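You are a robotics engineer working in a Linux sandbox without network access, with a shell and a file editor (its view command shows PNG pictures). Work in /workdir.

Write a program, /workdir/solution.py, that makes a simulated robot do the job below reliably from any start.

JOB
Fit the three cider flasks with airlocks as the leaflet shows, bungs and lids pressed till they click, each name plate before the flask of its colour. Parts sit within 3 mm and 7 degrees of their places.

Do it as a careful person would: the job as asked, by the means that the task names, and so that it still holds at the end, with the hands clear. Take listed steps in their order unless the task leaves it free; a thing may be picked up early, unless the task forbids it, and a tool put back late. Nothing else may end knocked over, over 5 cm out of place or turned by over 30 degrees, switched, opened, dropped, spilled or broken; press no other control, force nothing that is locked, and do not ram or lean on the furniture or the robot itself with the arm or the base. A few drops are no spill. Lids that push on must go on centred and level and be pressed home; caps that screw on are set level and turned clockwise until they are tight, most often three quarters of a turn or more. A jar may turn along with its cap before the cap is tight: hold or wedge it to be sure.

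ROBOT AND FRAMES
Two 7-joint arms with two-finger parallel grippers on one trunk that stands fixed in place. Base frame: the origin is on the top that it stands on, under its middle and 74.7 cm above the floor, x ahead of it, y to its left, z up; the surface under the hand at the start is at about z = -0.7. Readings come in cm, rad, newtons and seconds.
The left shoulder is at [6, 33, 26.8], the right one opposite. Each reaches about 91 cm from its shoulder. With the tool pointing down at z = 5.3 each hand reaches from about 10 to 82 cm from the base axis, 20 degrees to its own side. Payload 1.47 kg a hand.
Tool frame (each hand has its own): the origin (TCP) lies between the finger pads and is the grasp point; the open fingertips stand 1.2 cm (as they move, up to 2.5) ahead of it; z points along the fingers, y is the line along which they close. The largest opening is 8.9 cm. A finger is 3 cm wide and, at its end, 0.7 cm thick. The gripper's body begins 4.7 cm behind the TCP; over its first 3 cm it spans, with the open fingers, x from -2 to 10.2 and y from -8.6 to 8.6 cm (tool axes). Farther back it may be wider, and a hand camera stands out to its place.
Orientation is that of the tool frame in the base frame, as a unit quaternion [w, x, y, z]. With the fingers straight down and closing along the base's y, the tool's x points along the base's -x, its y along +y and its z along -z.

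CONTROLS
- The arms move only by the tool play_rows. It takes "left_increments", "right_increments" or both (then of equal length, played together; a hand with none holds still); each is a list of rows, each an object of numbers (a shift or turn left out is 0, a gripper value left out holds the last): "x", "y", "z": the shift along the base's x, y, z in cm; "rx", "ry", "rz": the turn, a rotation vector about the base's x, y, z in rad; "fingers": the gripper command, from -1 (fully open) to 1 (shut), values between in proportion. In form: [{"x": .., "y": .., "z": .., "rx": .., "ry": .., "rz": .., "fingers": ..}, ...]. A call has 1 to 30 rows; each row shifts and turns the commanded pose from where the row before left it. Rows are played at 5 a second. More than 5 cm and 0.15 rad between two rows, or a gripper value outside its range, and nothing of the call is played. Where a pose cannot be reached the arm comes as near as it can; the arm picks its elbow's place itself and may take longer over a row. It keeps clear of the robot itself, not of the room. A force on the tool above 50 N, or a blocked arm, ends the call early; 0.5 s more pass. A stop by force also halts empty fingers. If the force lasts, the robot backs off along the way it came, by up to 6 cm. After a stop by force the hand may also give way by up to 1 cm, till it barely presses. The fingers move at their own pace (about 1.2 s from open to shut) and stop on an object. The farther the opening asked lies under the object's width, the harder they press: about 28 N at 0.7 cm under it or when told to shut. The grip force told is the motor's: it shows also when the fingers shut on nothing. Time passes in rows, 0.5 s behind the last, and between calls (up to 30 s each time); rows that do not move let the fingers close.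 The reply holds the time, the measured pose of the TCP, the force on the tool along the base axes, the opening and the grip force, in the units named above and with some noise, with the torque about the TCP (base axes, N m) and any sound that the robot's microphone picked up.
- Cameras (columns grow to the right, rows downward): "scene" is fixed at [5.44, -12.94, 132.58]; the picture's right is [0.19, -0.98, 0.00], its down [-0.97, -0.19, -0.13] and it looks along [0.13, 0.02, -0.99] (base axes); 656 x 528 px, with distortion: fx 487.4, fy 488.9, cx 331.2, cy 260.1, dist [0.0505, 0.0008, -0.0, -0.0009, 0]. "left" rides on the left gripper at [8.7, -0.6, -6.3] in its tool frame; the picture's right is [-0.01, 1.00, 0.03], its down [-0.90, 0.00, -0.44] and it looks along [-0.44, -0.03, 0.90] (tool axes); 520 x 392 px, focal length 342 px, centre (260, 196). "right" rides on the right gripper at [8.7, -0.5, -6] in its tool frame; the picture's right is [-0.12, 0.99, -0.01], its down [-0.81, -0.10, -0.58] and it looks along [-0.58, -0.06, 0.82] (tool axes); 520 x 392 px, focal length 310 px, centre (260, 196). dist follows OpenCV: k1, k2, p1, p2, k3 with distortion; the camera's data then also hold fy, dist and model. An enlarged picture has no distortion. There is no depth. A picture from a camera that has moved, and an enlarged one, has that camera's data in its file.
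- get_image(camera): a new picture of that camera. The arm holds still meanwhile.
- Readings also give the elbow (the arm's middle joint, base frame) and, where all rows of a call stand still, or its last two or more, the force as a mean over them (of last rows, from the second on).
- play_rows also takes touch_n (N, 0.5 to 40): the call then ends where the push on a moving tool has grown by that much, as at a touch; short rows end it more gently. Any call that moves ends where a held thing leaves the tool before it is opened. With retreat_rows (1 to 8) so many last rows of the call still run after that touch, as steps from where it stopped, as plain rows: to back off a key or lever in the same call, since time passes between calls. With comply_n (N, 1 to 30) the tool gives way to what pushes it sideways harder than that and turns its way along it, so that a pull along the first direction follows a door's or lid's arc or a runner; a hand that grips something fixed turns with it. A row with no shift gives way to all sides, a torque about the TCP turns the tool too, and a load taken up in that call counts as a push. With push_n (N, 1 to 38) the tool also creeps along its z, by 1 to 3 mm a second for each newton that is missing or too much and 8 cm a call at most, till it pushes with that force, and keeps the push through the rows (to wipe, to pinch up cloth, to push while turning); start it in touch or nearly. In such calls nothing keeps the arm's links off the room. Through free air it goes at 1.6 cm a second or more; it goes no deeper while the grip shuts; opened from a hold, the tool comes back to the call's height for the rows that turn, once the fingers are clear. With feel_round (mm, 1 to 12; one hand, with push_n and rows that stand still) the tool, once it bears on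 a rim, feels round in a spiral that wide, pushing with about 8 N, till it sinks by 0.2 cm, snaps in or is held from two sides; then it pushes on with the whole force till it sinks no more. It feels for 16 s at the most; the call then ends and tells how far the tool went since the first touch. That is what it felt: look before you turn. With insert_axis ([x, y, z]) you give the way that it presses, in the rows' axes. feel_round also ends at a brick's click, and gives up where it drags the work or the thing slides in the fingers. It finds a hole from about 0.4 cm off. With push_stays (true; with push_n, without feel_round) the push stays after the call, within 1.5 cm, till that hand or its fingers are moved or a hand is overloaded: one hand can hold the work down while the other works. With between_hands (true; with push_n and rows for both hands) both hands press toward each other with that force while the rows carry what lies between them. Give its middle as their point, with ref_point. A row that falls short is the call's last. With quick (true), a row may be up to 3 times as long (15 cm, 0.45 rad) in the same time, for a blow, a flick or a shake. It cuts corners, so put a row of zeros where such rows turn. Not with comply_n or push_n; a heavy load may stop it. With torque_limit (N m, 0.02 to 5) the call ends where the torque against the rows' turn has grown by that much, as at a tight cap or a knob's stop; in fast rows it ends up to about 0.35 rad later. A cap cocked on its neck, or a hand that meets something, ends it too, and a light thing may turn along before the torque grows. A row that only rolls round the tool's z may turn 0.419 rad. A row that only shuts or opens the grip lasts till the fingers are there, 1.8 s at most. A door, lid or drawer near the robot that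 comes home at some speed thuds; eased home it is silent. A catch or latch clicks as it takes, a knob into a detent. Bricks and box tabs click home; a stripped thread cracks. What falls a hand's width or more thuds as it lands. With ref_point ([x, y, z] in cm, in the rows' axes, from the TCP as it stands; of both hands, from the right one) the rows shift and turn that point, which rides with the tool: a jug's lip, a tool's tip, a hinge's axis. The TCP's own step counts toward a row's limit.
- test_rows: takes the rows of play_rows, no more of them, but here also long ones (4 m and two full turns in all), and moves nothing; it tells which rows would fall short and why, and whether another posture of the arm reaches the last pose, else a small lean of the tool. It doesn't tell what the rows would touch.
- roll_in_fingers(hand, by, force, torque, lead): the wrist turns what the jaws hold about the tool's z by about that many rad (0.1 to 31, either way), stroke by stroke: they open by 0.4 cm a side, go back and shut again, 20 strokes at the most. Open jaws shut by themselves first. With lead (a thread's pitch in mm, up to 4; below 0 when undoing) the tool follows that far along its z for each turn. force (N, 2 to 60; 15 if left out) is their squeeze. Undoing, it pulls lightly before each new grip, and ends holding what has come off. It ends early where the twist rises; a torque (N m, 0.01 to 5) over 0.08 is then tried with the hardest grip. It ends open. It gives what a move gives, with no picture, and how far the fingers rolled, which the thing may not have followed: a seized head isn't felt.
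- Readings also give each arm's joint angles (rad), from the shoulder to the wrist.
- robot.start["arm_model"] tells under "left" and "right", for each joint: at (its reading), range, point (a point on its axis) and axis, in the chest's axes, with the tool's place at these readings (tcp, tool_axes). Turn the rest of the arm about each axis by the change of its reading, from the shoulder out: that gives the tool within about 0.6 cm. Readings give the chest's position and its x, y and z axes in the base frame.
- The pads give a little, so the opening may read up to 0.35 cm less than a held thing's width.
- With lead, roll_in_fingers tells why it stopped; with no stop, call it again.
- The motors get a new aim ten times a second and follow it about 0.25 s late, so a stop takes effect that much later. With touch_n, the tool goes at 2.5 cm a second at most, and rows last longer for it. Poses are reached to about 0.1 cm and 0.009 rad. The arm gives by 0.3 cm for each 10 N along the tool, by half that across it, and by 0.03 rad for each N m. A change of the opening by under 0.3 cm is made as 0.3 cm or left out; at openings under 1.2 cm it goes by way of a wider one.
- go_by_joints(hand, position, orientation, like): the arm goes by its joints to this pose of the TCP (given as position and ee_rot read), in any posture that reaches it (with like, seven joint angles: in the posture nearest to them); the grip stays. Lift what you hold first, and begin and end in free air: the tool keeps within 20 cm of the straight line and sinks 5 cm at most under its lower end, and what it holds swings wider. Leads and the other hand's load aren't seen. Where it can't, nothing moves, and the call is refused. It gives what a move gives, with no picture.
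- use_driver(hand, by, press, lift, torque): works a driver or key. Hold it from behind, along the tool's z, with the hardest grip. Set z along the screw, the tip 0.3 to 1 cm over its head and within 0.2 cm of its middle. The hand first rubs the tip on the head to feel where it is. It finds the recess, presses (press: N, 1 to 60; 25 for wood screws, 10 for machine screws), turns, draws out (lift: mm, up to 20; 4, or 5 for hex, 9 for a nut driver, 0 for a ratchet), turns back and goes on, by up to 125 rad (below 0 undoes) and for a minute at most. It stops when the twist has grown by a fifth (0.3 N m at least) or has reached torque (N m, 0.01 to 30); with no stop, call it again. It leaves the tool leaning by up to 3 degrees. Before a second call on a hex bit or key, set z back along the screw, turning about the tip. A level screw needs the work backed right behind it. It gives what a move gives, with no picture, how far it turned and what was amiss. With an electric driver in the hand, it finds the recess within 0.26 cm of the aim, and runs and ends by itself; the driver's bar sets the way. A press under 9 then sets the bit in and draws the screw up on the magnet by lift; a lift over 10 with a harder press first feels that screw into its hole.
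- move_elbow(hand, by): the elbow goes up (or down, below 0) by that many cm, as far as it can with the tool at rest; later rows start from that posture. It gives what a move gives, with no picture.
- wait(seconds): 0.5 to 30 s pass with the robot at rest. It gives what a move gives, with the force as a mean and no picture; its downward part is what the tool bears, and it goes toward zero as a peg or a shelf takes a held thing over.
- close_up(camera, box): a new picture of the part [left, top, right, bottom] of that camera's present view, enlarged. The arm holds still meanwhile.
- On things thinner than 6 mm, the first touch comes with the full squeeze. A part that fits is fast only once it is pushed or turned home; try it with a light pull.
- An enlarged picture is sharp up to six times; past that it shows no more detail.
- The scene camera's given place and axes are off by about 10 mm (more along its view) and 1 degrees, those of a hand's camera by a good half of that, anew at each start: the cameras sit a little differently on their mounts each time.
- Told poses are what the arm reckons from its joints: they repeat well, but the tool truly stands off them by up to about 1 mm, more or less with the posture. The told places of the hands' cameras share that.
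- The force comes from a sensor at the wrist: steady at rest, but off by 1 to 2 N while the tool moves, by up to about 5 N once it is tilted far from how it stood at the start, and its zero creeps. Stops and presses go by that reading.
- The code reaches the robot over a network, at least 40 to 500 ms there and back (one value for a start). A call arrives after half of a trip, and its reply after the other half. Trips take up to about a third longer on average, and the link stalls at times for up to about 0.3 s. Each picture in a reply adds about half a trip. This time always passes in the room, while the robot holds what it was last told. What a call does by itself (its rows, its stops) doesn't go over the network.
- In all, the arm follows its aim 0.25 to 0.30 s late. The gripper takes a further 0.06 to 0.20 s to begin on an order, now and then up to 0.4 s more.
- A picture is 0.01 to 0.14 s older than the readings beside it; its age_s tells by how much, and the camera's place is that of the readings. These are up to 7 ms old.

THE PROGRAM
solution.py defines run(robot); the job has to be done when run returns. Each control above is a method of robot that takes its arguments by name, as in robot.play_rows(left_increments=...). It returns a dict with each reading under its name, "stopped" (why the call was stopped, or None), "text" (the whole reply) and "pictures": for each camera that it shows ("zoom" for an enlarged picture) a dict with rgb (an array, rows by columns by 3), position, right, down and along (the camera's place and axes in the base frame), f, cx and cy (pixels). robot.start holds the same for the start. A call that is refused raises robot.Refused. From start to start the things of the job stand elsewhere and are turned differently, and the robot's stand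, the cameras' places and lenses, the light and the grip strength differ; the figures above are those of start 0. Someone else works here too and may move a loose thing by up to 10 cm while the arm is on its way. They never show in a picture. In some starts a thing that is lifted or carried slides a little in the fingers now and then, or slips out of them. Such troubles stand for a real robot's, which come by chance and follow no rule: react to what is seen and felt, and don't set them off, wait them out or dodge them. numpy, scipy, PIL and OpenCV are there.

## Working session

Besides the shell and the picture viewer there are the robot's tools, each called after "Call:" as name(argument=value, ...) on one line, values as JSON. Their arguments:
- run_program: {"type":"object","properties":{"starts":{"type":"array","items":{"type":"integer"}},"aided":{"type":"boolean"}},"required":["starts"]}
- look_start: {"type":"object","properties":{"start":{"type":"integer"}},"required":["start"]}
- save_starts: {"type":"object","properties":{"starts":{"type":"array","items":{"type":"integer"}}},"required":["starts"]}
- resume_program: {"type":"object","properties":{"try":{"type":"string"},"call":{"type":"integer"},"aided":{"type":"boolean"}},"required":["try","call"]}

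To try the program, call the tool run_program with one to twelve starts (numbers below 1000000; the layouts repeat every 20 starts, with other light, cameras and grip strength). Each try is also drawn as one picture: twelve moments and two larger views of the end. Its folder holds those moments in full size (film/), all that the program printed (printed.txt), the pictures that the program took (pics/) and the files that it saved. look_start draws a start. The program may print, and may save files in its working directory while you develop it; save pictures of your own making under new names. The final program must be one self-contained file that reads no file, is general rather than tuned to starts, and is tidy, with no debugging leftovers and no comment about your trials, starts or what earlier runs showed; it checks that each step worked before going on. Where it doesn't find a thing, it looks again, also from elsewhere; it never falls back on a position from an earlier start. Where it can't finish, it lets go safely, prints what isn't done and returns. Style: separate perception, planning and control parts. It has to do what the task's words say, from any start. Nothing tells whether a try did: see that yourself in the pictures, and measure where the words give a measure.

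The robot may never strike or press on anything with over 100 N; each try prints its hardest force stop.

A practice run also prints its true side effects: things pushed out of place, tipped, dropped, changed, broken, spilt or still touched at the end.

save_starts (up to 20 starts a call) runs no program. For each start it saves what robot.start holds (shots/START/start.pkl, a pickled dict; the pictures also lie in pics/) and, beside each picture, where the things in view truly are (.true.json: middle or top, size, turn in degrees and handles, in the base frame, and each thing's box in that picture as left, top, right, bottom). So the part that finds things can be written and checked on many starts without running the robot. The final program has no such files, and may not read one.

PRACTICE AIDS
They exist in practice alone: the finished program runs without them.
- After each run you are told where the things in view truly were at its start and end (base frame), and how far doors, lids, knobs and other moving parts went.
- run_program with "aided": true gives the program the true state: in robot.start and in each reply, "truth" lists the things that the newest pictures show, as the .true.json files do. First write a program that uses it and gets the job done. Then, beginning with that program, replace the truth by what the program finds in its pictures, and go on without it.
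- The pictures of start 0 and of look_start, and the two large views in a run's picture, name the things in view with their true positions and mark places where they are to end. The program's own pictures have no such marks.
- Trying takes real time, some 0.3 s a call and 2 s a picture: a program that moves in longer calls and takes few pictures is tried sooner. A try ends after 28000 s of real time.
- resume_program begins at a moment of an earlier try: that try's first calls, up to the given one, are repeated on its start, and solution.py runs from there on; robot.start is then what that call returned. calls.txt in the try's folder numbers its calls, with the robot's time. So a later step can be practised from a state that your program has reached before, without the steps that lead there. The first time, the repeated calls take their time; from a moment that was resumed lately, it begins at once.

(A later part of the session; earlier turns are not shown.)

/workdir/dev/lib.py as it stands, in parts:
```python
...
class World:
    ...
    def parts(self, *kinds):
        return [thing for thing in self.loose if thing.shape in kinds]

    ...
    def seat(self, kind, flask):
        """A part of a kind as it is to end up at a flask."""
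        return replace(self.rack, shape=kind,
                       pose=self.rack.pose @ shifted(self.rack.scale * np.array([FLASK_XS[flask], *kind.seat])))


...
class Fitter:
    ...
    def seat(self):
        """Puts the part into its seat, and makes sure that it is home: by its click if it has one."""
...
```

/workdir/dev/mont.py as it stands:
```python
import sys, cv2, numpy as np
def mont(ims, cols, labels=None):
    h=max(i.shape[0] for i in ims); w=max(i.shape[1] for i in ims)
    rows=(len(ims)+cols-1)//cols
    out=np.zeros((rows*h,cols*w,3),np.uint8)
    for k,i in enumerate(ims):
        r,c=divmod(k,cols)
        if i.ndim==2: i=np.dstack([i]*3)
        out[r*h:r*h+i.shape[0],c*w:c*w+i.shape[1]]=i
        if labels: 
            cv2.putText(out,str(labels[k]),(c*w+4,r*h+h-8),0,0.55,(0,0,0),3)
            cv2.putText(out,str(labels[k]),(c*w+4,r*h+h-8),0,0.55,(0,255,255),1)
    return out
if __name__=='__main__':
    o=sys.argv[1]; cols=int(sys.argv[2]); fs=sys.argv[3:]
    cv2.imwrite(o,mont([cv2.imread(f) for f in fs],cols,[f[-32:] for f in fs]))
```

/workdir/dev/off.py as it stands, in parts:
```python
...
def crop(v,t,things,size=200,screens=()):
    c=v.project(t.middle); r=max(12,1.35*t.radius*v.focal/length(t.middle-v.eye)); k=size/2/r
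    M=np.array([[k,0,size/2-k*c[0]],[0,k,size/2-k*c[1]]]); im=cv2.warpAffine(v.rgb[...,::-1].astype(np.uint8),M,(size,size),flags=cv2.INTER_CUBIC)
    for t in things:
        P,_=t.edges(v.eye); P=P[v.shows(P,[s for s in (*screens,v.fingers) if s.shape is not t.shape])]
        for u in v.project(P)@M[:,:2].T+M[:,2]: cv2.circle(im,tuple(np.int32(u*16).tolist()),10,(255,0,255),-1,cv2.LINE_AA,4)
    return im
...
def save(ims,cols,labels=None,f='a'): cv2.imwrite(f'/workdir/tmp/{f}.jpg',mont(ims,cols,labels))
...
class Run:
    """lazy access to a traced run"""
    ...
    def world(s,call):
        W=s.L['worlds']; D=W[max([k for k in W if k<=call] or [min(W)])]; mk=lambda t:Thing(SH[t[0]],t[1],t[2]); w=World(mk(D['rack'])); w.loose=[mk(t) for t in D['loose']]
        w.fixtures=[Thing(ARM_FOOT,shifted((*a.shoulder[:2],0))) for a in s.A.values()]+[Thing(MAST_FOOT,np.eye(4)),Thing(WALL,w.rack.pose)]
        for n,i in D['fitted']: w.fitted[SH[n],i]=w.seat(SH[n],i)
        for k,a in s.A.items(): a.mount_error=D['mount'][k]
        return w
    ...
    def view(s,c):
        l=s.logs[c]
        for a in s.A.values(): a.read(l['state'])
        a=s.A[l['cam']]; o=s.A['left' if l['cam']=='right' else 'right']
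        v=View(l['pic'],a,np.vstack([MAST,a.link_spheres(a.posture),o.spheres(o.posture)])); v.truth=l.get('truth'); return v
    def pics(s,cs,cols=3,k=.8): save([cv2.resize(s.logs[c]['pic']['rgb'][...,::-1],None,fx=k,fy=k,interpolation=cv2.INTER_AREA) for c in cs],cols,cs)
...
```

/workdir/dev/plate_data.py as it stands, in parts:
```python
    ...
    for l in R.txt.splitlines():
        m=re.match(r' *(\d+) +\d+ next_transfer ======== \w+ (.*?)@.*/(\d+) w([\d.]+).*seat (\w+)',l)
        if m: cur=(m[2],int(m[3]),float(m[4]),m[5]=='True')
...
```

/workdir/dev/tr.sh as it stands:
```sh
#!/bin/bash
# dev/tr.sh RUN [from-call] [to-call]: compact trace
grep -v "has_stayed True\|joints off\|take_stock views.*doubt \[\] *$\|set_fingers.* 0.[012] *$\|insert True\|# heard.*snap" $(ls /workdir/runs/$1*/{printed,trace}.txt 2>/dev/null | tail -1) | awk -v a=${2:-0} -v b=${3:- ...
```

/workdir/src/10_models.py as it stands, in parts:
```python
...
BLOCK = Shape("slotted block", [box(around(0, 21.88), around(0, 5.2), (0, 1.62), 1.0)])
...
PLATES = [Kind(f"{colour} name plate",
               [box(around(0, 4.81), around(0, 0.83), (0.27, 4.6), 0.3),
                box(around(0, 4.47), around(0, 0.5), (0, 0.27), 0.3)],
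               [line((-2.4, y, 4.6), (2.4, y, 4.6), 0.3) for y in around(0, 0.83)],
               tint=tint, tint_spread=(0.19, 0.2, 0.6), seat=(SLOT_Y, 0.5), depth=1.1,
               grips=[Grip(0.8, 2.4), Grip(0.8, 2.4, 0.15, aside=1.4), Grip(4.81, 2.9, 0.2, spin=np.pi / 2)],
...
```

View /workdir/tmp/a.jpg

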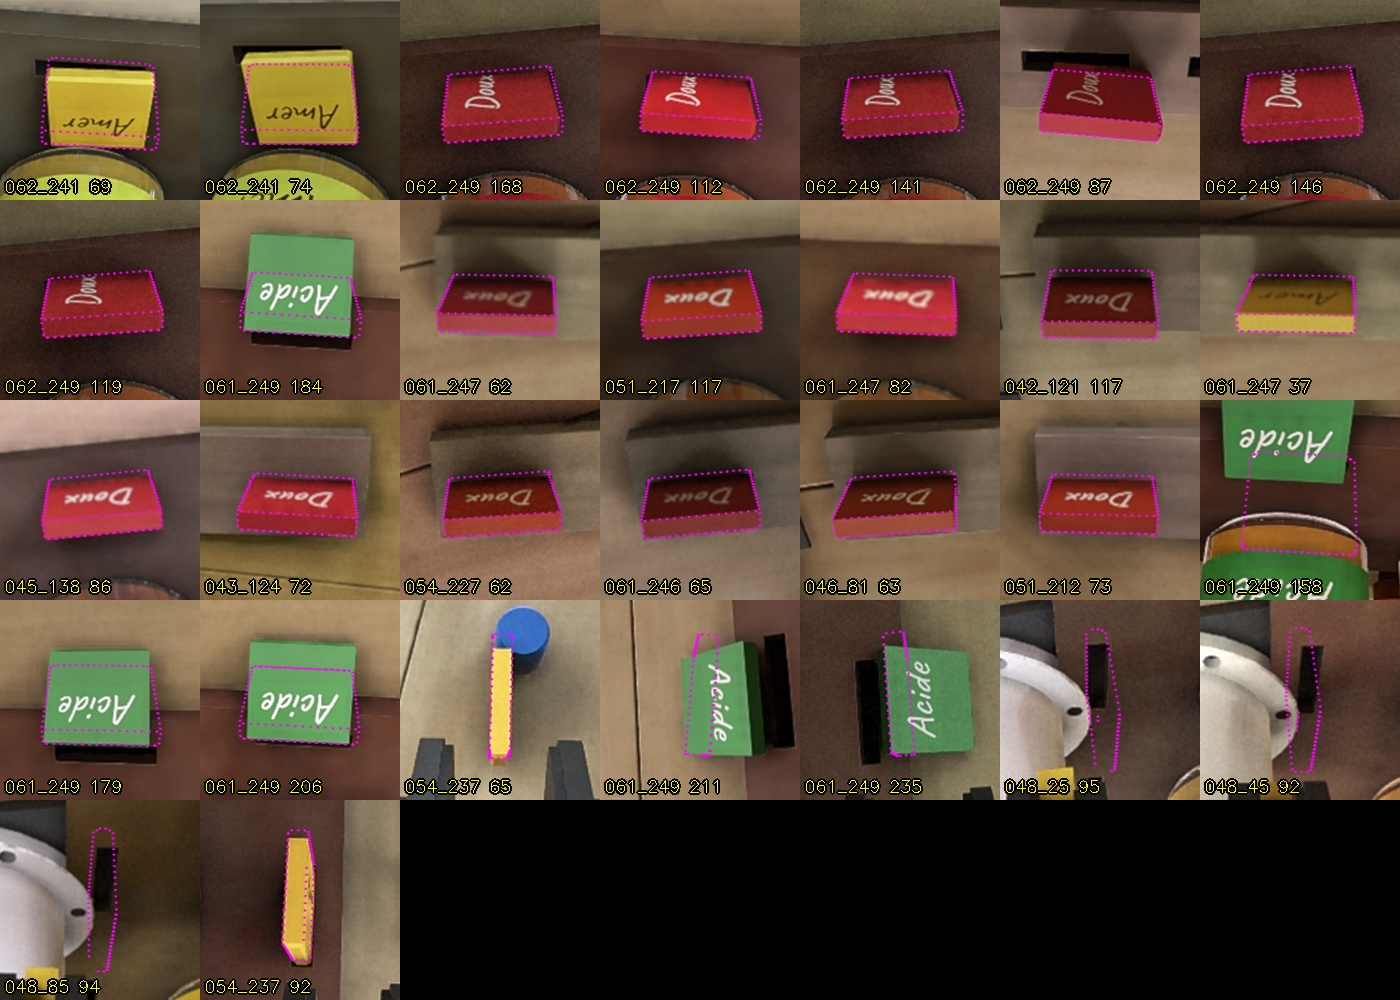

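```bash
cd /workdir/dev; ./tr.sh 062_start249 60 170 | cut -c1-130; cat > t2.py <<'E'
from off import *
R=Run('062_start249'); w=R.world(86); print(w.table,w.rack.scale,[(t.shape.name,t.middle) for t in w.loose if t.shape in PLATES+[BLOCK]])
p=w.parts(PLATES[0])[0]; cs=[c for c in R.logs if 72<c<90]
for t in R.logs[87]['truth']:
    if 'plate' in t['name'] or 'block' in t['name']: print(t)
save([crop(R.view(c),replace(p,scale=2),[p],350) for c in cs],4,cs)
E
python t2.py
```

```text
 63 160 rack_offset [0.01 0.08 0.] 
 63 160 find_seated [-0.03 -0.04 0.]/0 err[0.02 -0.09 0.04]/0 
 64 164 ==== right red@[66.52 -58.61 3.1]/0 w5.2 tilt 0->0 seat True 
 68 171 follow_up red@[66.59 -58.56 3.1]/0 err[0.09 -0.06 0.]/0 s0.67 l0.55
 73 180 set_fingers 3.97 -> 5.21 28.6 
 # stop 76 stopped in row 4 (right hand): the held thing left the tool
 # heard 76 thud
Setback: the red has left the fingers.
 80 191 look_at [63. -57.07 2.03] 
 82 194 look_at [63. -57.07 2.03] 
 83 198 ==== right red@[61.8 -53.18 3.1]/0 w5.2 tilt 0->0 seat True 
 87 206 follow_up red@[61.25 -53.67 3.45]/0 err[-0.55 -0.37 -0.85]/90 s0.70 l0.59
 92 216 set_fingers 3.97 -> 4.96 24.4 
 100 231 find_held moved [0.15 -0.05 0.64] 0.3deg err[0.36 0.17 -0.86]/90 
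 100 231 rack_offset [-0.08 0.16 0.] 
 102 232 find_held moved [0. -0. 0.] 0.2deg err[0.35 0.22 -0.93]/90 
 102 232 rack_offset [-0.02 0.07 0.] 
 105 238 sink 4.0 -> 0.37 c0 
 106 240 sink 8.0 -> 0.37 c0 
 # stop 107 stopped in row 10 (right hand): it sank and bears again, or is held from two sides
 108 248 sink 8 -> 0.00 c0 
 112 252 rack_offset [-0. 0.12 -0.] 
 112 252 find_seated [0.43 0.3 -0.7]/1 err[0.42 0.19 -0.76]/90 
Setback: the red is not home.
 113 255 ==== left red@[24.02 -13.31 2.34]/1 w5.2 tilt 1->0 seat True 
 119 267 follow_up red@[24.06 -13.27 2.34]/1 err[0.46 0.23 -0.76]/90 s0.61 l0.59
 124 276 set_fingers 3.97 -> 4.96 25.4 
 131 286 find_held moved [0.11 -0.12 0.1] 0.1deg err[0.42 0.2 -0.88]/90 
 131 286 rack_offset [0.06 0.03 0.] 
 134 291 sink 4.0 -> 0.42 c0 
 135 293 sink 8.0 -> 0.41 c0 
 # stop 136 stopped in row 10 (left hand): it sank and bears again, or is held from two sides
 137 302 sink 8 -> 0.00 c0 
 141 306 rack_offset [0.04 0.07 0.] 
 141 306 find_seated [0.43 0.24 -0.64]/1 err[0.42 0.13 -0.7]/90 
Setback: the red is not home.
 142 308 ==== left red@[24.02 -13.37 2.4]/1 w5.2 tilt 7->8 seat True 
 146 315 follow_up red@[24.2 -13.21 2.4]/1 err[0.6 0.29 -0.7]/90 s0.61 l0.57
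 151 324 set_fingers 3.97 -> 4.96 24.8 
 158 334 find_held moved [0.07 -0.12 0.06] 0.6deg err[0.53 0.3 -0.74]/90 
 158 334 rack_offset [0.08 0.07 0.] 
 161 338 sink 4.0 -> 0.48 c0 
 162 340 sink 8.0 -> 0.48 c0 
 # stop 163 stopped in row 10 (left hand): it sank and bears again, or is held from two sides
 164 353 sink 8 -> 0.01 c0 
 168 357 rack_offset [0.09 0.08 0.] 
 168 357 find_seated [0.16 0.04 0.]/0 err[0.15 0.03 -0.06]/90 
 169 360 ==== right green@[56.27 -45.19 3.1]/0 w5.2 tilt 0->0 seat True 
0.030909166052991696 1.0753943057513802 [('green name plate', array([ 56.27, -45.19,   3.1 ])), ('slotted block', array([ 62.16, -51.21,   0.91])), ('red name plate', array([ 61.8 , -53.18,   3.1 ]))]
{'name': 'red name plate', 'centre': [61.8, -53.3, 4.3], 'size': [5.2, 0.9, 5.0], 'yaw': -138.0, 'tilt': 90, 'foot_top_z': [1.7, 6.9]}
{'name': 'yellow name plate', 'centre': [31.2, -24.6, 3.0], 'size': [5.2, 0.9, 5.0], 'yaw': -55.0, 'tilt': 0, 'foot_top_z': [0.5, 5.5]}
{'name': 'green name plate', 'centre': [56.3, -45.1, 3.1], 'size': [5.2, 0.9, 5.0], 'yaw': 127.0, 'tilt': 0, 'foot_top_z': [0.6, 5.6]}
{'name': 'slotted block', 'centre': [61.4, -51.8, 0.8], 'size': [23.6, 5.6, 1.7], 'yaw': -53.0, 'tilt': 0, 'foot_top_z': [0.0, 1.7]}
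```

View /workdir/tmp/a.jpg

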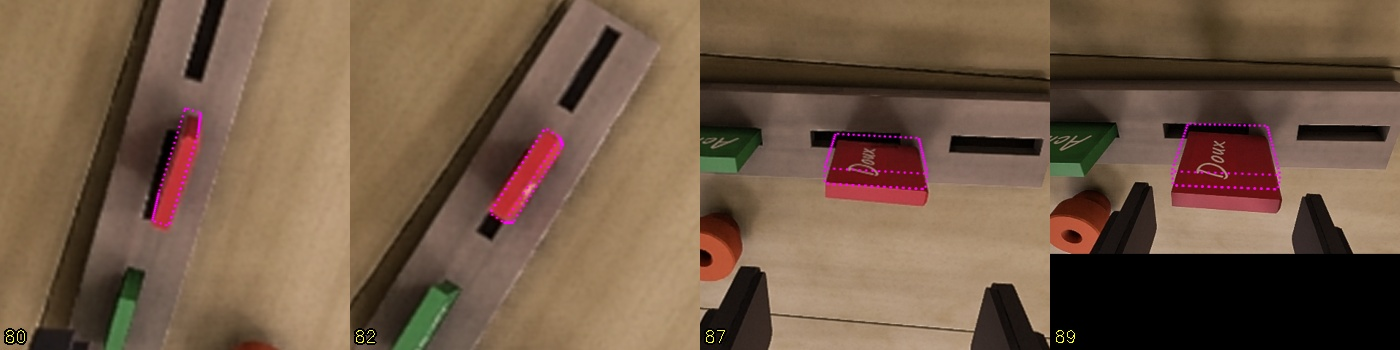

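```bash
cd /workdir/dev; python cc.py 062_start241 92 100; sed -n 1,400p ../src/30_planning.py | grep -n "^def \|^class \|    def "; cat > t2.py <<'E'
from off import *
R=Run('062_start241'); R.pics([92,94,103,184],4,.75)
for c in (92,94,103,108,184):
    for t in R.logs[c]['truth']:
        if 'yellow name' in t['name']: print(c,t)
print(R.world(92).table, R.world(92).seat(PLATES[1],1).middle)
E
python t2.py
```

```text
92 get_image
93 play l [1.46, -1.78, -8.38] n18 t4.0 [42.55 29.8   4.53] F [0.3, -0.3, -0.3] w 5.72  
94 get_image
95 play l [0.03, -0.0, 0.1] n1 t4.0 [42.64 29.8   4.63] F [0.3, -0.3, -0.4] w 5.72  
96 play l [-0.06, -0.0, -0.8] n2 t4.0 [42.57 29.81  3.87] F [0.4, 0.0, -0.1] w 5.72  
97 play l [0, 0, 0] n2 tNone [42.73 29.84  4.06] F [-0.2, -0.5, 2.2] w 3.24  
98 play l [0, 0, 0] n2 tNone [42.73 29.84  4.05] F [0.5, -0.1, -0.5] w 5.72  
99 play l [-0.09, -0.04, 0.58] n1 tNone [42.63 29.74  4.6 ] F [0.7, 0.0, -0.3] w 5.72  
100 play l [-1.51, 1.84, 8.41] n3 tNone [41.07 31.57 13.01] F [0.5, -0.1, -0.3] w 5.72  

15:def gaps(spheres, others):
23:def lookout(arm, heading, pitch):
31:class Visit:
42:    def moved(self, motion):
46:class Space:
49:    def __init__(self, world, arm, other_arm, openings, load=None, ignore=()):
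58:    def from_things(self, spheres):
67:    def height(self, spheres):
70:    def hand_room(self, tools):
75:    def laden_hand(self, tools):
78:    def laden_room(self, tools):
81:    def arm_room(self, postures):
90:    def cruise_room(self, postures):
97:    def effort(self, postures, start):
105:    def stand_offs(self, tools, distance):
117:    def visit(self, tools, lift, start):
143:    def followed(self, posture, poses):
150:    def way_out(self, posture, goal, above, look):
166:    def at_ease(self, postures):
170:    def cruises(self, postures):
175:    def viewpoints(self, target, direction, distance, upward=np.zeros(3)):
200:    def detours(self, start, goal, count=500):
209:    def routes(self, start, goal, trail=()):
214:        def is_free(here, there, leeway=0.0):
239:    def is_roundabout(self, start, goal):
244:    def stops(self, start, goal):
257:def parking(world, arm):
265:def working_space(world, arms, arm, openings, **details):
281:class Grasp:
290:class Transfer:
300:    def cost(self):
304:def fingertip_place(grip, scale, lean, reach):
313:def grasps(part):
341:def closings(part):
354:def pinches(part, bite):
368:def spun(part):
375:def nearest_spin(part, other):
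382:def free_spots(world, arms):
396:def bench_visits(world, arms, opening, height):
92 {'name': 'yellow name plate', 'centre': [43.5, 28.9, 1.1], 'size': [4.4, 0.7, 4.3], 'yaw': 33.0, 'tilt': 90, 'foot_top_z': [0.7, 1.5]}
94 {'name': 'yellow name plate', 'centre': [43.5, 28.9, 1.1], 'size': [4.4, 0.7, 4.3], 'yaw': 33.0, 'tilt': 90, 'foot_top_z': [0.7, 1.5]}
103 {'name': 'yellow name plate', 'centre': [44.1, 28.9, 1.1], 'size': [4.4, 0.7, 4.3], 'yaw': 31.0, 'tilt': 90, 'foot_top_z': [0.7, 1.5]}
108 {'name': 'yellow name plate', 'centre': [44.1, 28.9, 1.1], 'size': [4.4, 0.7, 4.3], 'yaw': 31.0, 'tilt': 90, 'foot_top_z': [0.7, 1.5]}
184 {'name': 'yellow name plate', 'centre': [44.1, 28.9, 1.1], 'size': [4.4, 0.7, 4.3], 'yaw': 31.0, 'tilt': 90, 'foot_top_z': [0.7, 1.5]}
-0.6690908339470072 [42.06 30.18  1.91]
```

View /workdir/tmp/a.jpg

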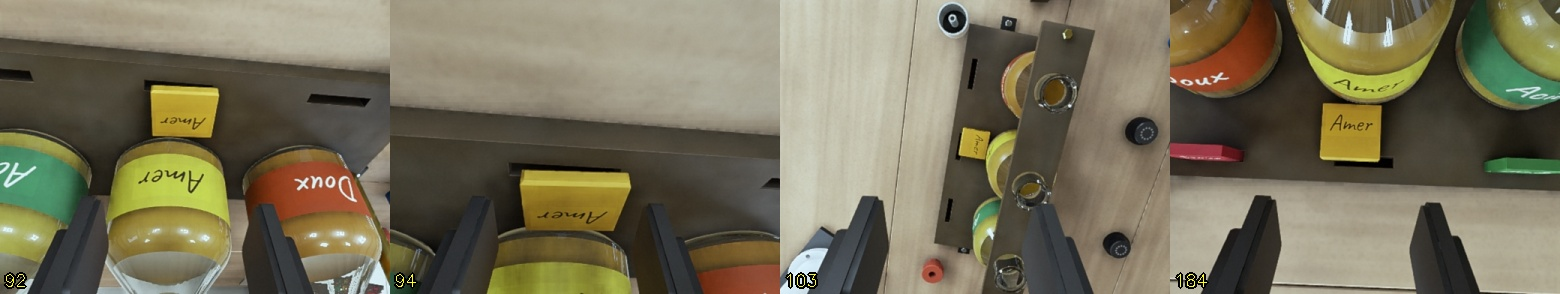

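```bash
cd /workdir; sed -n '1,14p;46,142p;262,380p;410,503p' src/30_planning.py; grep -n "def fingertip" -A22 src/15_robot.py
```

```text
# ======================================================================================
# Planning: free space and the ways through it
# ======================================================================================

CRUISE_LEVEL = 31.0  # over the table; nothing on it is taller, and all long moves stay above it
CRUISE_SLACK = 0.3  # how far from their limits the joints stay in long moves
WORK_SLACK = 0.12
LOOK_BACK = 9.5  # how far the hand stands off to see past its fingers
HAND_MARGIN = 0.25
LINK_MARGIN = 1.5
SELF_MARGIN = 2.5  # the robot stops an arm that comes nearer to itself
FAR = 5.0  # clearances are not told apart beyond this


class Space:
    """The room that one arm has, with its fingers at one or more openings and perhaps a load."""

    def __init__(self, world, arm, other_arm, openings, load=None, ignore=()):
        self.arm, self.table, self.things = arm, world.table, world.things(but=ignore)
        self.hand = np.vstack([hand_spheres(opening, arm.mount) for opening in np.atleast_1d(openings)])
        self.load = np.pad(load.corners, ((0, 0), (0, 1))) if load else np.empty((0, 4))
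        self.load = self.load[::1 + len(self.load) // 30]
        self.robot = np.vstack([MAST - (0, 0, 0, SELF_MARGIN - LINK_MARGIN), other_arm])
        self.things += [Thing(ARM_GUARD, thing.pose) for thing in self.things if thing.shape is ARM_FOOT]
        self.chance = np.random.default_rng(0)

    def from_things(self, spheres):
        centres, radii = spheres[..., :3].reshape(-1, 3), spheres[..., 3].ravel()
        clear = np.full(len(centres), FAR)
        for thing in self.things:
            near = np.flatnonzero(length(centres - thing.middle) < thing.radius + radii + FAR)
            if len(near):
                clear[near] = np.minimum(clear[near], thing.distance(centres[near]) - radii[near])
        return clear.reshape(spheres.shape[:-1]).min(axis=-1, initial=FAR)

    def height(self, spheres):
        return (spheres[..., 2] - spheres[..., 3]).min(axis=-1) - self.table

    def hand_room(self, tools):
        """The clearance that the hand has to spare at each tool pose."""
        hand = carried_spheres(tools, self.hand)
        return np.minimum(self.from_things(hand) - HAND_MARGIN, FAR * self.height(hand))

    def laden_hand(self, tools):
        return carried_spheres(tools, np.vstack([self.hand, self.load]))

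    def laden_room(self, tools):
        return self.from_things(self.laden_hand(tools)) - HAND_MARGIN

    def arm_room(self, postures):
        """The clearance that the links have to spare, and the whole arm from the robot itself."""
        links, hand = self.arm.link_spheres(postures), self.laden_hand(self.arm.tool_at(postures))
        joints = np.concatenate([[joint] * len(row) for joint, row in LINKS])
        moving = links[:, joints > 0]
        own = np.min([gaps(hand, links[:, joints < 5]), gaps(links[:, joints > 3], links[:, joints < 2]),
                      gaps(hand, self.robot), gaps(moving, self.robot)], axis=0)
        return np.minimum(own - SELF_MARGIN, np.minimum(self.from_things(moving), self.height(moving)) - LINK_MARGIN)

    def cruise_room(self, postures):
        """As arm_room, for a hand and forearm that also have to stay above the cruise level."""
        forearm = self.arm.link_spheres(postures)[:, -11:]
        outer = np.concatenate([self.laden_hand(self.arm.tool_at(postures)), forearm], axis=1)
        return np.min([self.arm_room(postures) - 1.0, self.from_things(outer) - LINK_MARGIN,
                       self.height(outer) - CRUISE_LEVEL], axis=0)

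    def effort(self, postures, start):
        """How awkward each posture is, and how far from a start."""
        travel = np.abs(postures - start) @ (0.25, 0.15, 0.25, 0.1, 0.2, 0.1, 0.08)
        twist = 0.3 * np.abs(postures[:, [2, 4]]).sum(axis=1) + 3 * ramp(postures[:, 1], -0.7, -1.4)
        strain = ramp(self.arm.slack(postures), 0.7, 0.0) + 2 * ramp(postures[:, 3], 1.0, 0.4)
        failures = sum(ramp(length(postures - bad), 0.9, 0.3) for bad in self.arm.shunned + self.arm.unreached)
        return travel + twist + strain + 4 * failures

    def stand_offs(self, tools, distance):
        """For each tool pose, one farther back along the fingers, swerving if need be, and the room on the way."""
        backs, room = tools.copy(), np.full(len(tools), -FAR)
        for swerve in (0, 0.3 * Y, -0.3 * Y, 0.4 * X, -0.4 * X):
            tight = np.flatnonzero(room < 0.5)
            if len(tight):
                ends = tools[tight] @ shifted(distance * (swerve - Z))
                gained = self.laden_room(np.linspace(tools[tight], ends, 6)[1:]).min(axis=0)
                better = gained > room[tight] + 0.1
                backs[tight[better]], room[tight[better]] = ends[better], gained[better]
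        return backs, room

    def visit(self, tools, lift, start):
        """The easiest visit to any of some tool poses, or None."""
        tools = tools[self.hand_room(tools) > 0]
        if not len(tools):
            return None
        aboves = shifted(lift * Z) @ tools
        looks, room = self.stand_offs(aboves, LOOK_BACK - lift)
        room = np.minimum(room, self.hand_room(np.linspace(tools, aboves, 3)).min(axis=0))
        free = np.flatnonzero(room > 0)
        postures, index = self.arm.solve(tools[free], swivels=16)
        index = free[index]
        costs = self.effort(postures, start) + ramp(room, 1.0, 0.0)[index]
        order = np.argsort(costs)[:150]
        order = order[(self.arm.slack(postures[order]) > WORK_SLACK) & (self.arm_room(postures[order]) > 0)]
        for _ in range(min(len(order), 6)):
            best, which = order[0], index[order[0]]
            way_out = self.way_out(postures[best], tools[which], aboves[which], looks[which])
            if way_out:
                entry, posture = way_out
                cost = (costs[best] + self.effort(posture[None], start)[0]) / 2
                return Visit(self.arm, posture, entry, looks[which], aboves[which], tools[which], cost)
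            order = order[length(postures[order] - postures[best]) > 0.5]
            if not len(order):
                break
        return None

    return postures[best + np.cumprod(room[best + 1:] > 0).sum()]


def working_space(world, arms, arm, openings, **details):
    """The room that an arm has while the other one is parked."""
    other = arms[arm is arms[0]]
    return Space(world, arm, other.spheres(other.parking), openings, **details)


# ======================================================================================
# Planning: grasps and transfers
# ======================================================================================

PICK_PLAY = 1.3  # how much wider than a part the fingers open to come down on it
PLACE_PLAY = 0.7  # and to leave it
LOWEST_GRIP = 0.3  # how near to the table they come


@dataclass(eq=False)
class Grasp:
    """A tool pose in the frame of a part, and the part's width there."""

    pose: np.ndarray
    width: float
    cost: float


@dataclass(eq=False)
class Transfer:
    """How one arm takes a part to its seat or, if there is none, to another place on the bench."""

    part: Thing
    grasp: Grasp
    pick: Visit
    place: Visit
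    seat: Thing = None

    @property
    def cost(self):
        return self.grasp.cost + self.pick.cost + self.place.cost


def fingertip_place(grip, scale, lean, reach):
    """Where in a part's xz plane the fingertips come, so that no corner of them is more than reach past its axis."""
    x, z = PAD_WIDTH * (2 * lean / np.pi - 0.5) - grip.aside, grip.low * scale
    if reach < FAR:
        x = min(x, reach - PAD_WIDTH * np.cos(lean))
        z = max(z + min(x, 0) * np.tan(lean), LOWEST_GRIP)
    return np.array([x, 0, z]) + PAD_WIDTH / 2 * np.array([np.cos(lean), 0, np.sin(lean)])


def grasps(part):
    """Ways to hold a part, the tool leaning about the line along which it closes; the easiest come first.

    They come from the part's top, unless it stands on that.
    """
    kind, found = part.shape, []
    frame, grips, reaches, widest = np.eye(4), kind.grips, [FAR], kind.solids[0].corners
    if not is_upright(part):
        is_on_edge = not kind.is_round and abs(part.pose[2, 0]) > 0.8
        grips = [grip for grip in grips if (grip.width < 0.95 * np.ptp(widest[:, 0])) == is_on_edge]
        reaches = [widest[:, 0 if is_on_edge else 1].max() * part.scale - LOWEST_GRIP]
    if part.pose[2, 2] < -0.5:
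        frame = shifted(kind.height * part.scale * Z) @ turned(X, np.pi)
        grips = [replace(grips[0], low=kind.height - widest[:, 2].max() + LOWEST_GRIP, cost=np.pi / 2)]
    elif not is_upright(part):
        reaches.append(0.6)
    tilts = np.radians(np.linspace(-90, 90, 13 if kind.is_round else 25))
    for grip, tilt, reach in itertools.product(grips, tilts, reaches):
        lean, width = abs(tilt), grip.width * part.scale
        tip = fingertip_place(grip, part.scale, lean, reach) * (np.sign(tilt), 1, 1)
        pose = turned(Z, grip.spin) @ shifted(tip) @ turned(Y, np.pi - tilt) @ shifted(-fingertip(width) * Z)
        low_camera = max(tilt, 0) * (6 if width < EDGE_ON_WIDTH else 1.5)
        cost = (0.5 + 3 * kind.let_go) * lean + 1.2 * lean ** 2 + low_camera + grip.cost + (reach < max(reaches))
        if lean <= grip.most_lean:
            found.append(Grasp(frame @ pose, width, cost))
    return sorted(found, key=lambda grasp: grasp.cost)


def closings(part):
    """A part's widths, each with the frames about its widest solid whose y runs across it there, more or less level."""
    kind = part.shape
    frame = part.pose @ shifted(part.scale * kind.solids[0].frame[:3, 3])
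    ends = part.pose @ shifted(part.scale * kind.middle) @ turned(X, [-np.pi / 2, np.pi / 2])
    spins = [full_circle(24)] if kind.is_round else [full_circle(2), full_circle(2) + np.pi / 2]
    for frames in [frame @ turned(Z, spin) for spin in spins] + [ends]:
        width = np.ptp(part.corners @ frames[0, :3, 1])
        frames = frames[np.abs(frames[:, 2, 1]) < 0.45]
        if len(frames) and width + PICK_PLAY < FULL_OPENING:
            yield width, frames


def pinches(part, bite):
    """A part's widths, each with many tool poses in which the pads reach over it by at least some bite."""
    core, floor = part.to_world(part.shape.solids[0].core), part.corners[:, 2].min() + LOWEST_GRIP
    offsets = [(x, 0, z) for x in (0, -0.6, 0.6, -1.2, 1.2, -2.6, 2.6) for z in (1.0, 0.4, -0.6, -1.5)]
    for width, frames in closings(part):
        tips = (frames[:, None, None] @ turned(Y, full_circle(24))[:, None] @ shifted(offsets)).reshape(-1, 4, 4)
        tips = tips[tips[:, 2, 2] < -0.2]
        lowest = tips[:, 2, 3] - np.abs(tips[:, 2, :2]) @ (PAD_WIDTH / 2, (width + PICK_PLAY) / 2 + 0.7)
        tips = tips @ shifted(np.outer(np.maximum(floor - lowest, 0) / tips[:, 2, 2], Z))
        x, _, z = carried(inverse(tips), core).T
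        tips = tips[np.minimum(PAD_WIDTH / 2 - np.abs(x), -z).max(axis=0) > bite]
        yield width, np.random.default_rng(0).permutation(tips)[:800] @ shifted(-fingertip(width) * Z)


def spun(part):
    """The poses that all put a part in the same place; in one of them its y is level."""
    if not part.shape.is_round:
        return part.pose @ turned(Z, full_circle(2))
    return part.pose @ turned(Z, np.arctan2(part.pose[2, 1], part.pose[2, 0]) + full_circle(24))


def nearest_spin(part, other):
    """Of the poses that put a part in the same place, the one nearest to the pose of another."""
    relative = inverse(part.pose) @ other.pose
    spin = np.arctan2(relative[1, 0] - relative[0, 1], relative[0, 0] + relative[1, 1])
    return part.pose @ turned(Z, spin if part.shape.is_round else np.pi * np.round(spin / np.pi))

        self.world, self.arms, self.part = world, arms, part
        self.holds = [(arm, grasp) for grasp in grasps(part) for arm in arms]
        self.pick_here = cache(lambda arm, grasp: self.pick(arm, grasp, spun(part)))

    def visit(self, arm, grasp, poses, play, lift, start):
        load, openings = replace(self.part, pose=inverse(grasp.pose)), (grasp.width, grasp.width + play)
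        space = working_space(self.world, self.arms, arm, openings, load=load, ignore=[self.part])
        return space.visit(poses @ grasp.pose, lift, start)

    def pick(self, arm, grasp, poses):
        on_table = self.part.corners[:, 2].min() < self.world.table + 1 and self.part.shape.is_round
        return self.visit(arm, grasp, poses, PICK_PLAY, 0.8 + (0 if on_table else self.part.shape.depth), arm.posture)

    def place(self, arm, grasp, poses, start):
        return self.visit(arm, grasp, poses, PLACE_PLAY, self.part.shape.depth + 1.3, start)

    def transfer(self, poses):
        """The easiest way to take the part to any of some poses in one grasp, or None."""
        best = None
        for arm, grasp in self.holds:
            if best and grasp.cost + 1.0 > best.cost:
                break
            pick = self.pick_here(arm, grasp)
            place = pick and self.place(arm, grasp, poses, pick.entry_posture)
            if place and (not best or grasp.cost + pick.cost + place.cost < best.cost):
                best = Transfer(self.part, grasp, pick, place)
        return best

    def to_seat(self, seat):
        transfer = self.transfer(shifted(seat.shape.let_go * Z) @ spun(seat))
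        return transfer and replace(transfer, seat=seat)

    def seating_grasps(self, seat):
        """The easiest few arms and grasps with which the part could be put into a seat."""
        poses = shifted(seat.shape.let_go * Z) @ spun(seat)
        able = ((arm, grasp) for grasp in grasps(seat) for arm in self.arms
                if self.place(arm, grasp, poses, arm.posture))
        return list(itertools.islice(able, 3))

    def to_bench(self, attitude, onward):
        """A transfer that rests the part on the bench so that one of some arms and grasps can take it on, or None."""
        if not any(self.pick_here(arm, grasp) for arm, grasp in self.holds):
            return None
        rested = resting(self.part.shape, self.part.scale, attitude, 0.0)
        for spot in free_spots(self.world.without(self.part), self.arms):
            poses = shifted(spot) @ turned(Z, full_circle(12)) @ rested.pose
            handy = [spun(replace(rested, pose=pose))[::2] for pose in poses
                     if any(self.pick(arm, grasp, pose[None]) for arm, grasp in onward)]
            if handy and (transfer := self.transfer(np.vstack(handy))):
                return transfer
        return None

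    def towards(self, seat):
        """The first transfer on the part's way to a seat: it is stood up or, failing that, laid on its side."""
        kind, onward = seat.shape, self.seating_grasps(seat)
        lying = resting(kind, seat.scale, turned(Y if kind.is_round else -X, np.radians(kind.tilts[0])), 0.0)
        righting = [grasp for grasp in grasps(lying) if 0.4 < -grasp.pose[2, 2] < 0.8]
        return onward and (self.to_bench(np.eye(4), onward)
                           or self.to_bench(lying.pose, list(itertools.product(self.arms, righting))))

    def into_the_open(self):
        """A transfer that takes the part out of a tight place by whatever can be got hold of, or None."""
        part = self.part
        rested = resting(part.shape, part.scale, part.pose, 0.0)
        for bite, arm in itertools.product((0.9, 0.3), self.arms):
            for width, tools in pinches(part, bite):
                space = working_space(self.world, self.arms, arm, (width, width + PICK_PLAY), ignore=[part])
                pick = space.visit(tools, 0.8, arm.posture)
                for spot in free_spots(self.world.without(part), self.arms) if pick else ():
                    grasp = Grasp(inverse(part.pose) @ pick.goal, width, 0.0)
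                    poses = shifted(spot) @ turned(Z, full_circle(12)) @ rested.pose
                    if place := self.place(arm, grasp, poses, pick.entry_posture):
                        return Transfer(part, grasp, pick, place)
        return None


def next_transfer(world, arms, seat):
    """What to move next so as to fill a seat: a part for it, straight or by way of the bench, or a part in its way."""
    def plans():
        yield from (Planner(world, arms, part).to_seat(seat) for part in parts)
        yield from (Planner(world, arms, part).towards(seat) for part in parts)
        for part, other in itertools.product(parts, world.parts(*AIRLOCK)):
            if other is not part and length(other.middle - [part.middle, seat.middle]).min() < 15:
                unhindered = Planner(world.without(other), arms, part)
                if unhindered.to_seat(seat) or unhindered.towards(seat):
                    yield Planner(world, arms, other).to_bench(np.eye(4), [(arm, grasps(other)[0]) for arm in arms])
        for planner in (Planner(world, arms, part) for part in parts):
            yield planner.seating_grasps(seat) and planner.into_the_open()

    parts = sorted(world.parts(seat.shape), key=lambda part: world.rack.to_local(part.middle)[0])
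    parts = [part for part in parts if length(part.middle - seat.middle) < 4] or parts
    return next(filter(None, plans()), None)


46:def fingertip(opening):
47-    """How far the fingertips stand ahead of the TCP."""
48-    return 5.5 * np.cos(finger_swing(opening)) - 3.0
49-
50-
51-def finger_shape(opening):
52-    """The two fingers in the tool frame."""
53-    half, tip = opening / 2, fingertip(opening)
54-    solids = []
55-    for side in (-1, 1):
56-        solids.append(box(around(0, PAD_WIDTH), (side * half, side * (half + 0.7)), (tip - 4.6, tip)))
57-        solids.append(box(around(0, 1.8), (side * (half + 0.1), side * (half + 1.35)), (tip - 5.4, tip - 0.9)))
58-    return Shape("fingers", solids)
59-
60-
61-def hand_spheres(opening, mount):
62-    """Spheres that cover the gripper and its camera, in the tool frame."""
63-    half, tip, swing = opening / 2, fingertip(opening), finger_swing(opening) + 0.5
64-    knuckle = np.array([0, 3.5 + 4.7 * np.sin(swing), 4.7 * np.cos(swing) - 9.1])
65-    side = np.vstack(
66-        [beads((x, half + 0.35, tip - 0.35), (x, half + 0.35, tip - 4.2), 0.37, 5) for x in (-1.2, 1.2)]
67-        + [beads((0, half + 0.35, tip - 0.35), (0, half + 0.35, tip - 0.35), 0.37, 1),
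68-           beads((0, half + 0.7, tip - 1.5), (0, half + 0.7, tip - 3.5), 0.7, 3),
```

```bash
cd /workdir/runs; for d in 04[6-9]* 05* 06*; do f=$(ls $d/{printed,trace}.txt 2>/dev/null | tail -1); [ -n "$f" ] && grep -h "^Setback" $f | sed 's/red name\|green name\|yellow name//; s/[0-9.]\+ cm/N/; s/left hand\|right hand/hand/'; done | sort | uniq -c | sort -rn; for d in 04[6-9]* 05* 06*; do f=$(ls $d/{printed,trace}.txt 2>/dev/null | tail -1); [ -n "$f" ] && grep -A7 "=====.*plate@.*/\(8\|9\)[0-9] " $f | grep "=====\|Setback\|set_fingers.* 2[0-9]\." | sed "s/^/$d /; s/  */ /g; s/next_transfer ====//" | cut -c1-120; done
```

```text
     13 Setback: the bell has left the fingers.
     12 Setback: the left arm has no free way.
     12 Setback: the  plate has left the fingers.
      9 Setback: the lid has left the fingers.
      9 Setback: the hand is held up N from its aim.
      8 Setback: the cup has been moved.
      8 Setback: the  plate has been moved.
      8 Setback: the  plate does not lie as it was seen.
      7 Setback: the bell has been moved.
      6 Setback: the bung is not home.
      6 Setback: the bung has been moved.
      4 Setback: the right arm has no free way.
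      4 Setback: the lid has been moved.
      4 Setback: the fingers have not closed on the bell.
      4 Setback: the bell does not go into its place.
      4 Setback: the  plate is not where it was left.
      3 Setback: the fingers have not closed on the  plate.
      3 Setback: the cup has left the fingers.
      3 Setback: the bung has left the fingers.
      3 Setback: the  plate is not home.
      2 Setback: the cup does not lie as it was seen.
      2 Setback: the bell is not home.
      1 Setback: the bell sits too far askew in the fingers.
      1 Setback: the bell does not lie as it was seen.
      1 Setback: the  plate does not go into its place.
051_start201 108 222 ==== left green name plate@[33.98 -4.84 -0.38]/90 w4.4 tilt 52->38 seat False 
051_start201 118 241 set_fingers 3.24 -> 4.44 27.7 
051_start219 57 148 ==== right yellow name plate@[ 29.34 -97.45 -0.36]/90 w4.8 tilt 8->8 seat False (4s)
051_start219 66 170 set_fingers 3.64 -> 4.83 27.4 
051_start219 Setback: the yellow name plate has left the fingers.
051_start219 76 188 ==== right yellow name plate@[ 45.79 -75.6 -0.36]/90 w4.8 tilt 60->30 seat False 
051_start219 85 206 set_fingers 3.64 -> 4.83 27.9 
054_start220 66 170 ==== right yellow name plate@[ 31.74 -40.32 1.53]/90 w5.1 tilt 60->30 seat False (6s)
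054_start220 77 198 set_fingers 3.90 -> 5.11 28.3 
054_start220 95 227 ==== right yellow name plate@[ 31.69 -40.09 1.53]/90 w5.1 tilt 68->23 seat False (6s)
054_start220 106 250 set_fingers 3.90 -> 5.11 28.3 
054_start220 125 280 ==== right yellow name plate@[ 31.61 -40.14 1.53]/90 w5.1 tilt 45->45 seat False (6s)
054_start220 135 305 set_fingers 3.90 -> 5.11 28.1 
054_start220 153 331 ==== right yellow name plate@[ 31.65 -40.14 1.53]/90 w5.1 tilt 30->60 seat False (6s)
054_start220 162 354 set_fingers 3.90 -> 5.11 28.7 
054_start221 110 256 ==== left red name plate@[49.51 40.25 -0.39]/90 w4.4 tilt 67->23 seat True 
054_start221 121 276 set_fingers 3.24 -> 4.44 28.0 
060_start237 80 196 ==== left yellow name plate@[15.65 9.75 1.39]/90 w0.8 tilt 30->30 seat False (12s)
060_start237 90 227 set_fingers -0.39 -> 0.81 27.3 
060_start237 118 283 ==== right yellow name plate@[ 56.98 -13.71 1.49]/90 w0.8 tilt 23->67 seat False (4s)
060_start237 128 305 set_fingers -0.42 -> 0.81 27.8 
061_start249 129 282 ==== right green name plate@[ 47.39 -42.12 0.46]/90 w5.2 tilt 53->38 seat True 
061_start249 138 301 set_fingers 3.97 -> 5.28 27.7 
061_start249 170 375 ==== right green name plate@[ 36.94 -37.62 0.46]/90 w4.9 tilt 0->0 seat False 
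061_start249 Setback: the green name plate does not lie as it was seen.
061_start249 175 386 ==== right green name plate@[ 35.9 -38.17 2.49]/25 w5.2 tilt 12->15 seat True 
061_start249 Setback: the green name plate does not lie as it was seen.
061_start249 197 433 ==== right green name plate@[ 36.98 -37.62 0.46]/90 w4.9 tilt 15->15 seat False 
061_start249 Setback: the green name plate does not lie as it was seen.
061_start249 202 444 ==== right green name plate@[ 37.02 -37.31 2.49]/0 w5.2 tilt 15->15 seat True (3s)
061_start249 Setback: the green name plate does not lie as it was seen.
061_start249 224 497 ==== right green name plate@[ 36.96 -37.61 0.46]/90 w4.9 tilt 15->15 seat False 
061_start249 Setback: the green name plate does not lie as it was seen.
061_start249 229 509 ==== left green name plate@[ 37.08 -37.43 2.49]/0 w0.9 tilt 38->38 seat True (3s)
062_start241 88 212 ==== left yellow name plate@[43.43 28.92 1.2 ]/90 w4.4 tilt 15->15 seat False 
062_start241 Setback: the fingers have not closed on the yellow name plate.
062_start241 174 366 ==== left yellow name plate@[43.55 29.64 2.55]/86 w4.2 tilt 42->42 seat False 
062_start241 Setback: the yellow name plate does not lie as it was seen.
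062_start241 185 399 ==== None 
062_start254 79 173 ==== left red name plate@[ 20.66 -30.34 0.02]/90 w4.6 tilt 15->15 seat False 
062_start254 90 194 set_fingers 3.41 -> 4.60 28.2 
062_start254 106 218 ==== left red name plate@[41.28 40.6 0.02]/90 w4.8 tilt 67->23 seat True 
062_start254 116 235 set_fingers 3.62 -> 4.80 27.7 
062_start261 89 191 ==== left red name plate@[52.75 34.43 1.19]/90 w4.4 tilt 15->15 seat False 
062_start261 98 206 set_fingers 3.20 -> 4.45 27.9 
062_start261 111 231 ==== left red name plate@[30.56 -9.27 -0.31]/90 w4.4 tilt 30->60 seat False (2s)
062_start261 121 249 set_fingers 3.20 -> 4.45 27.8 
```

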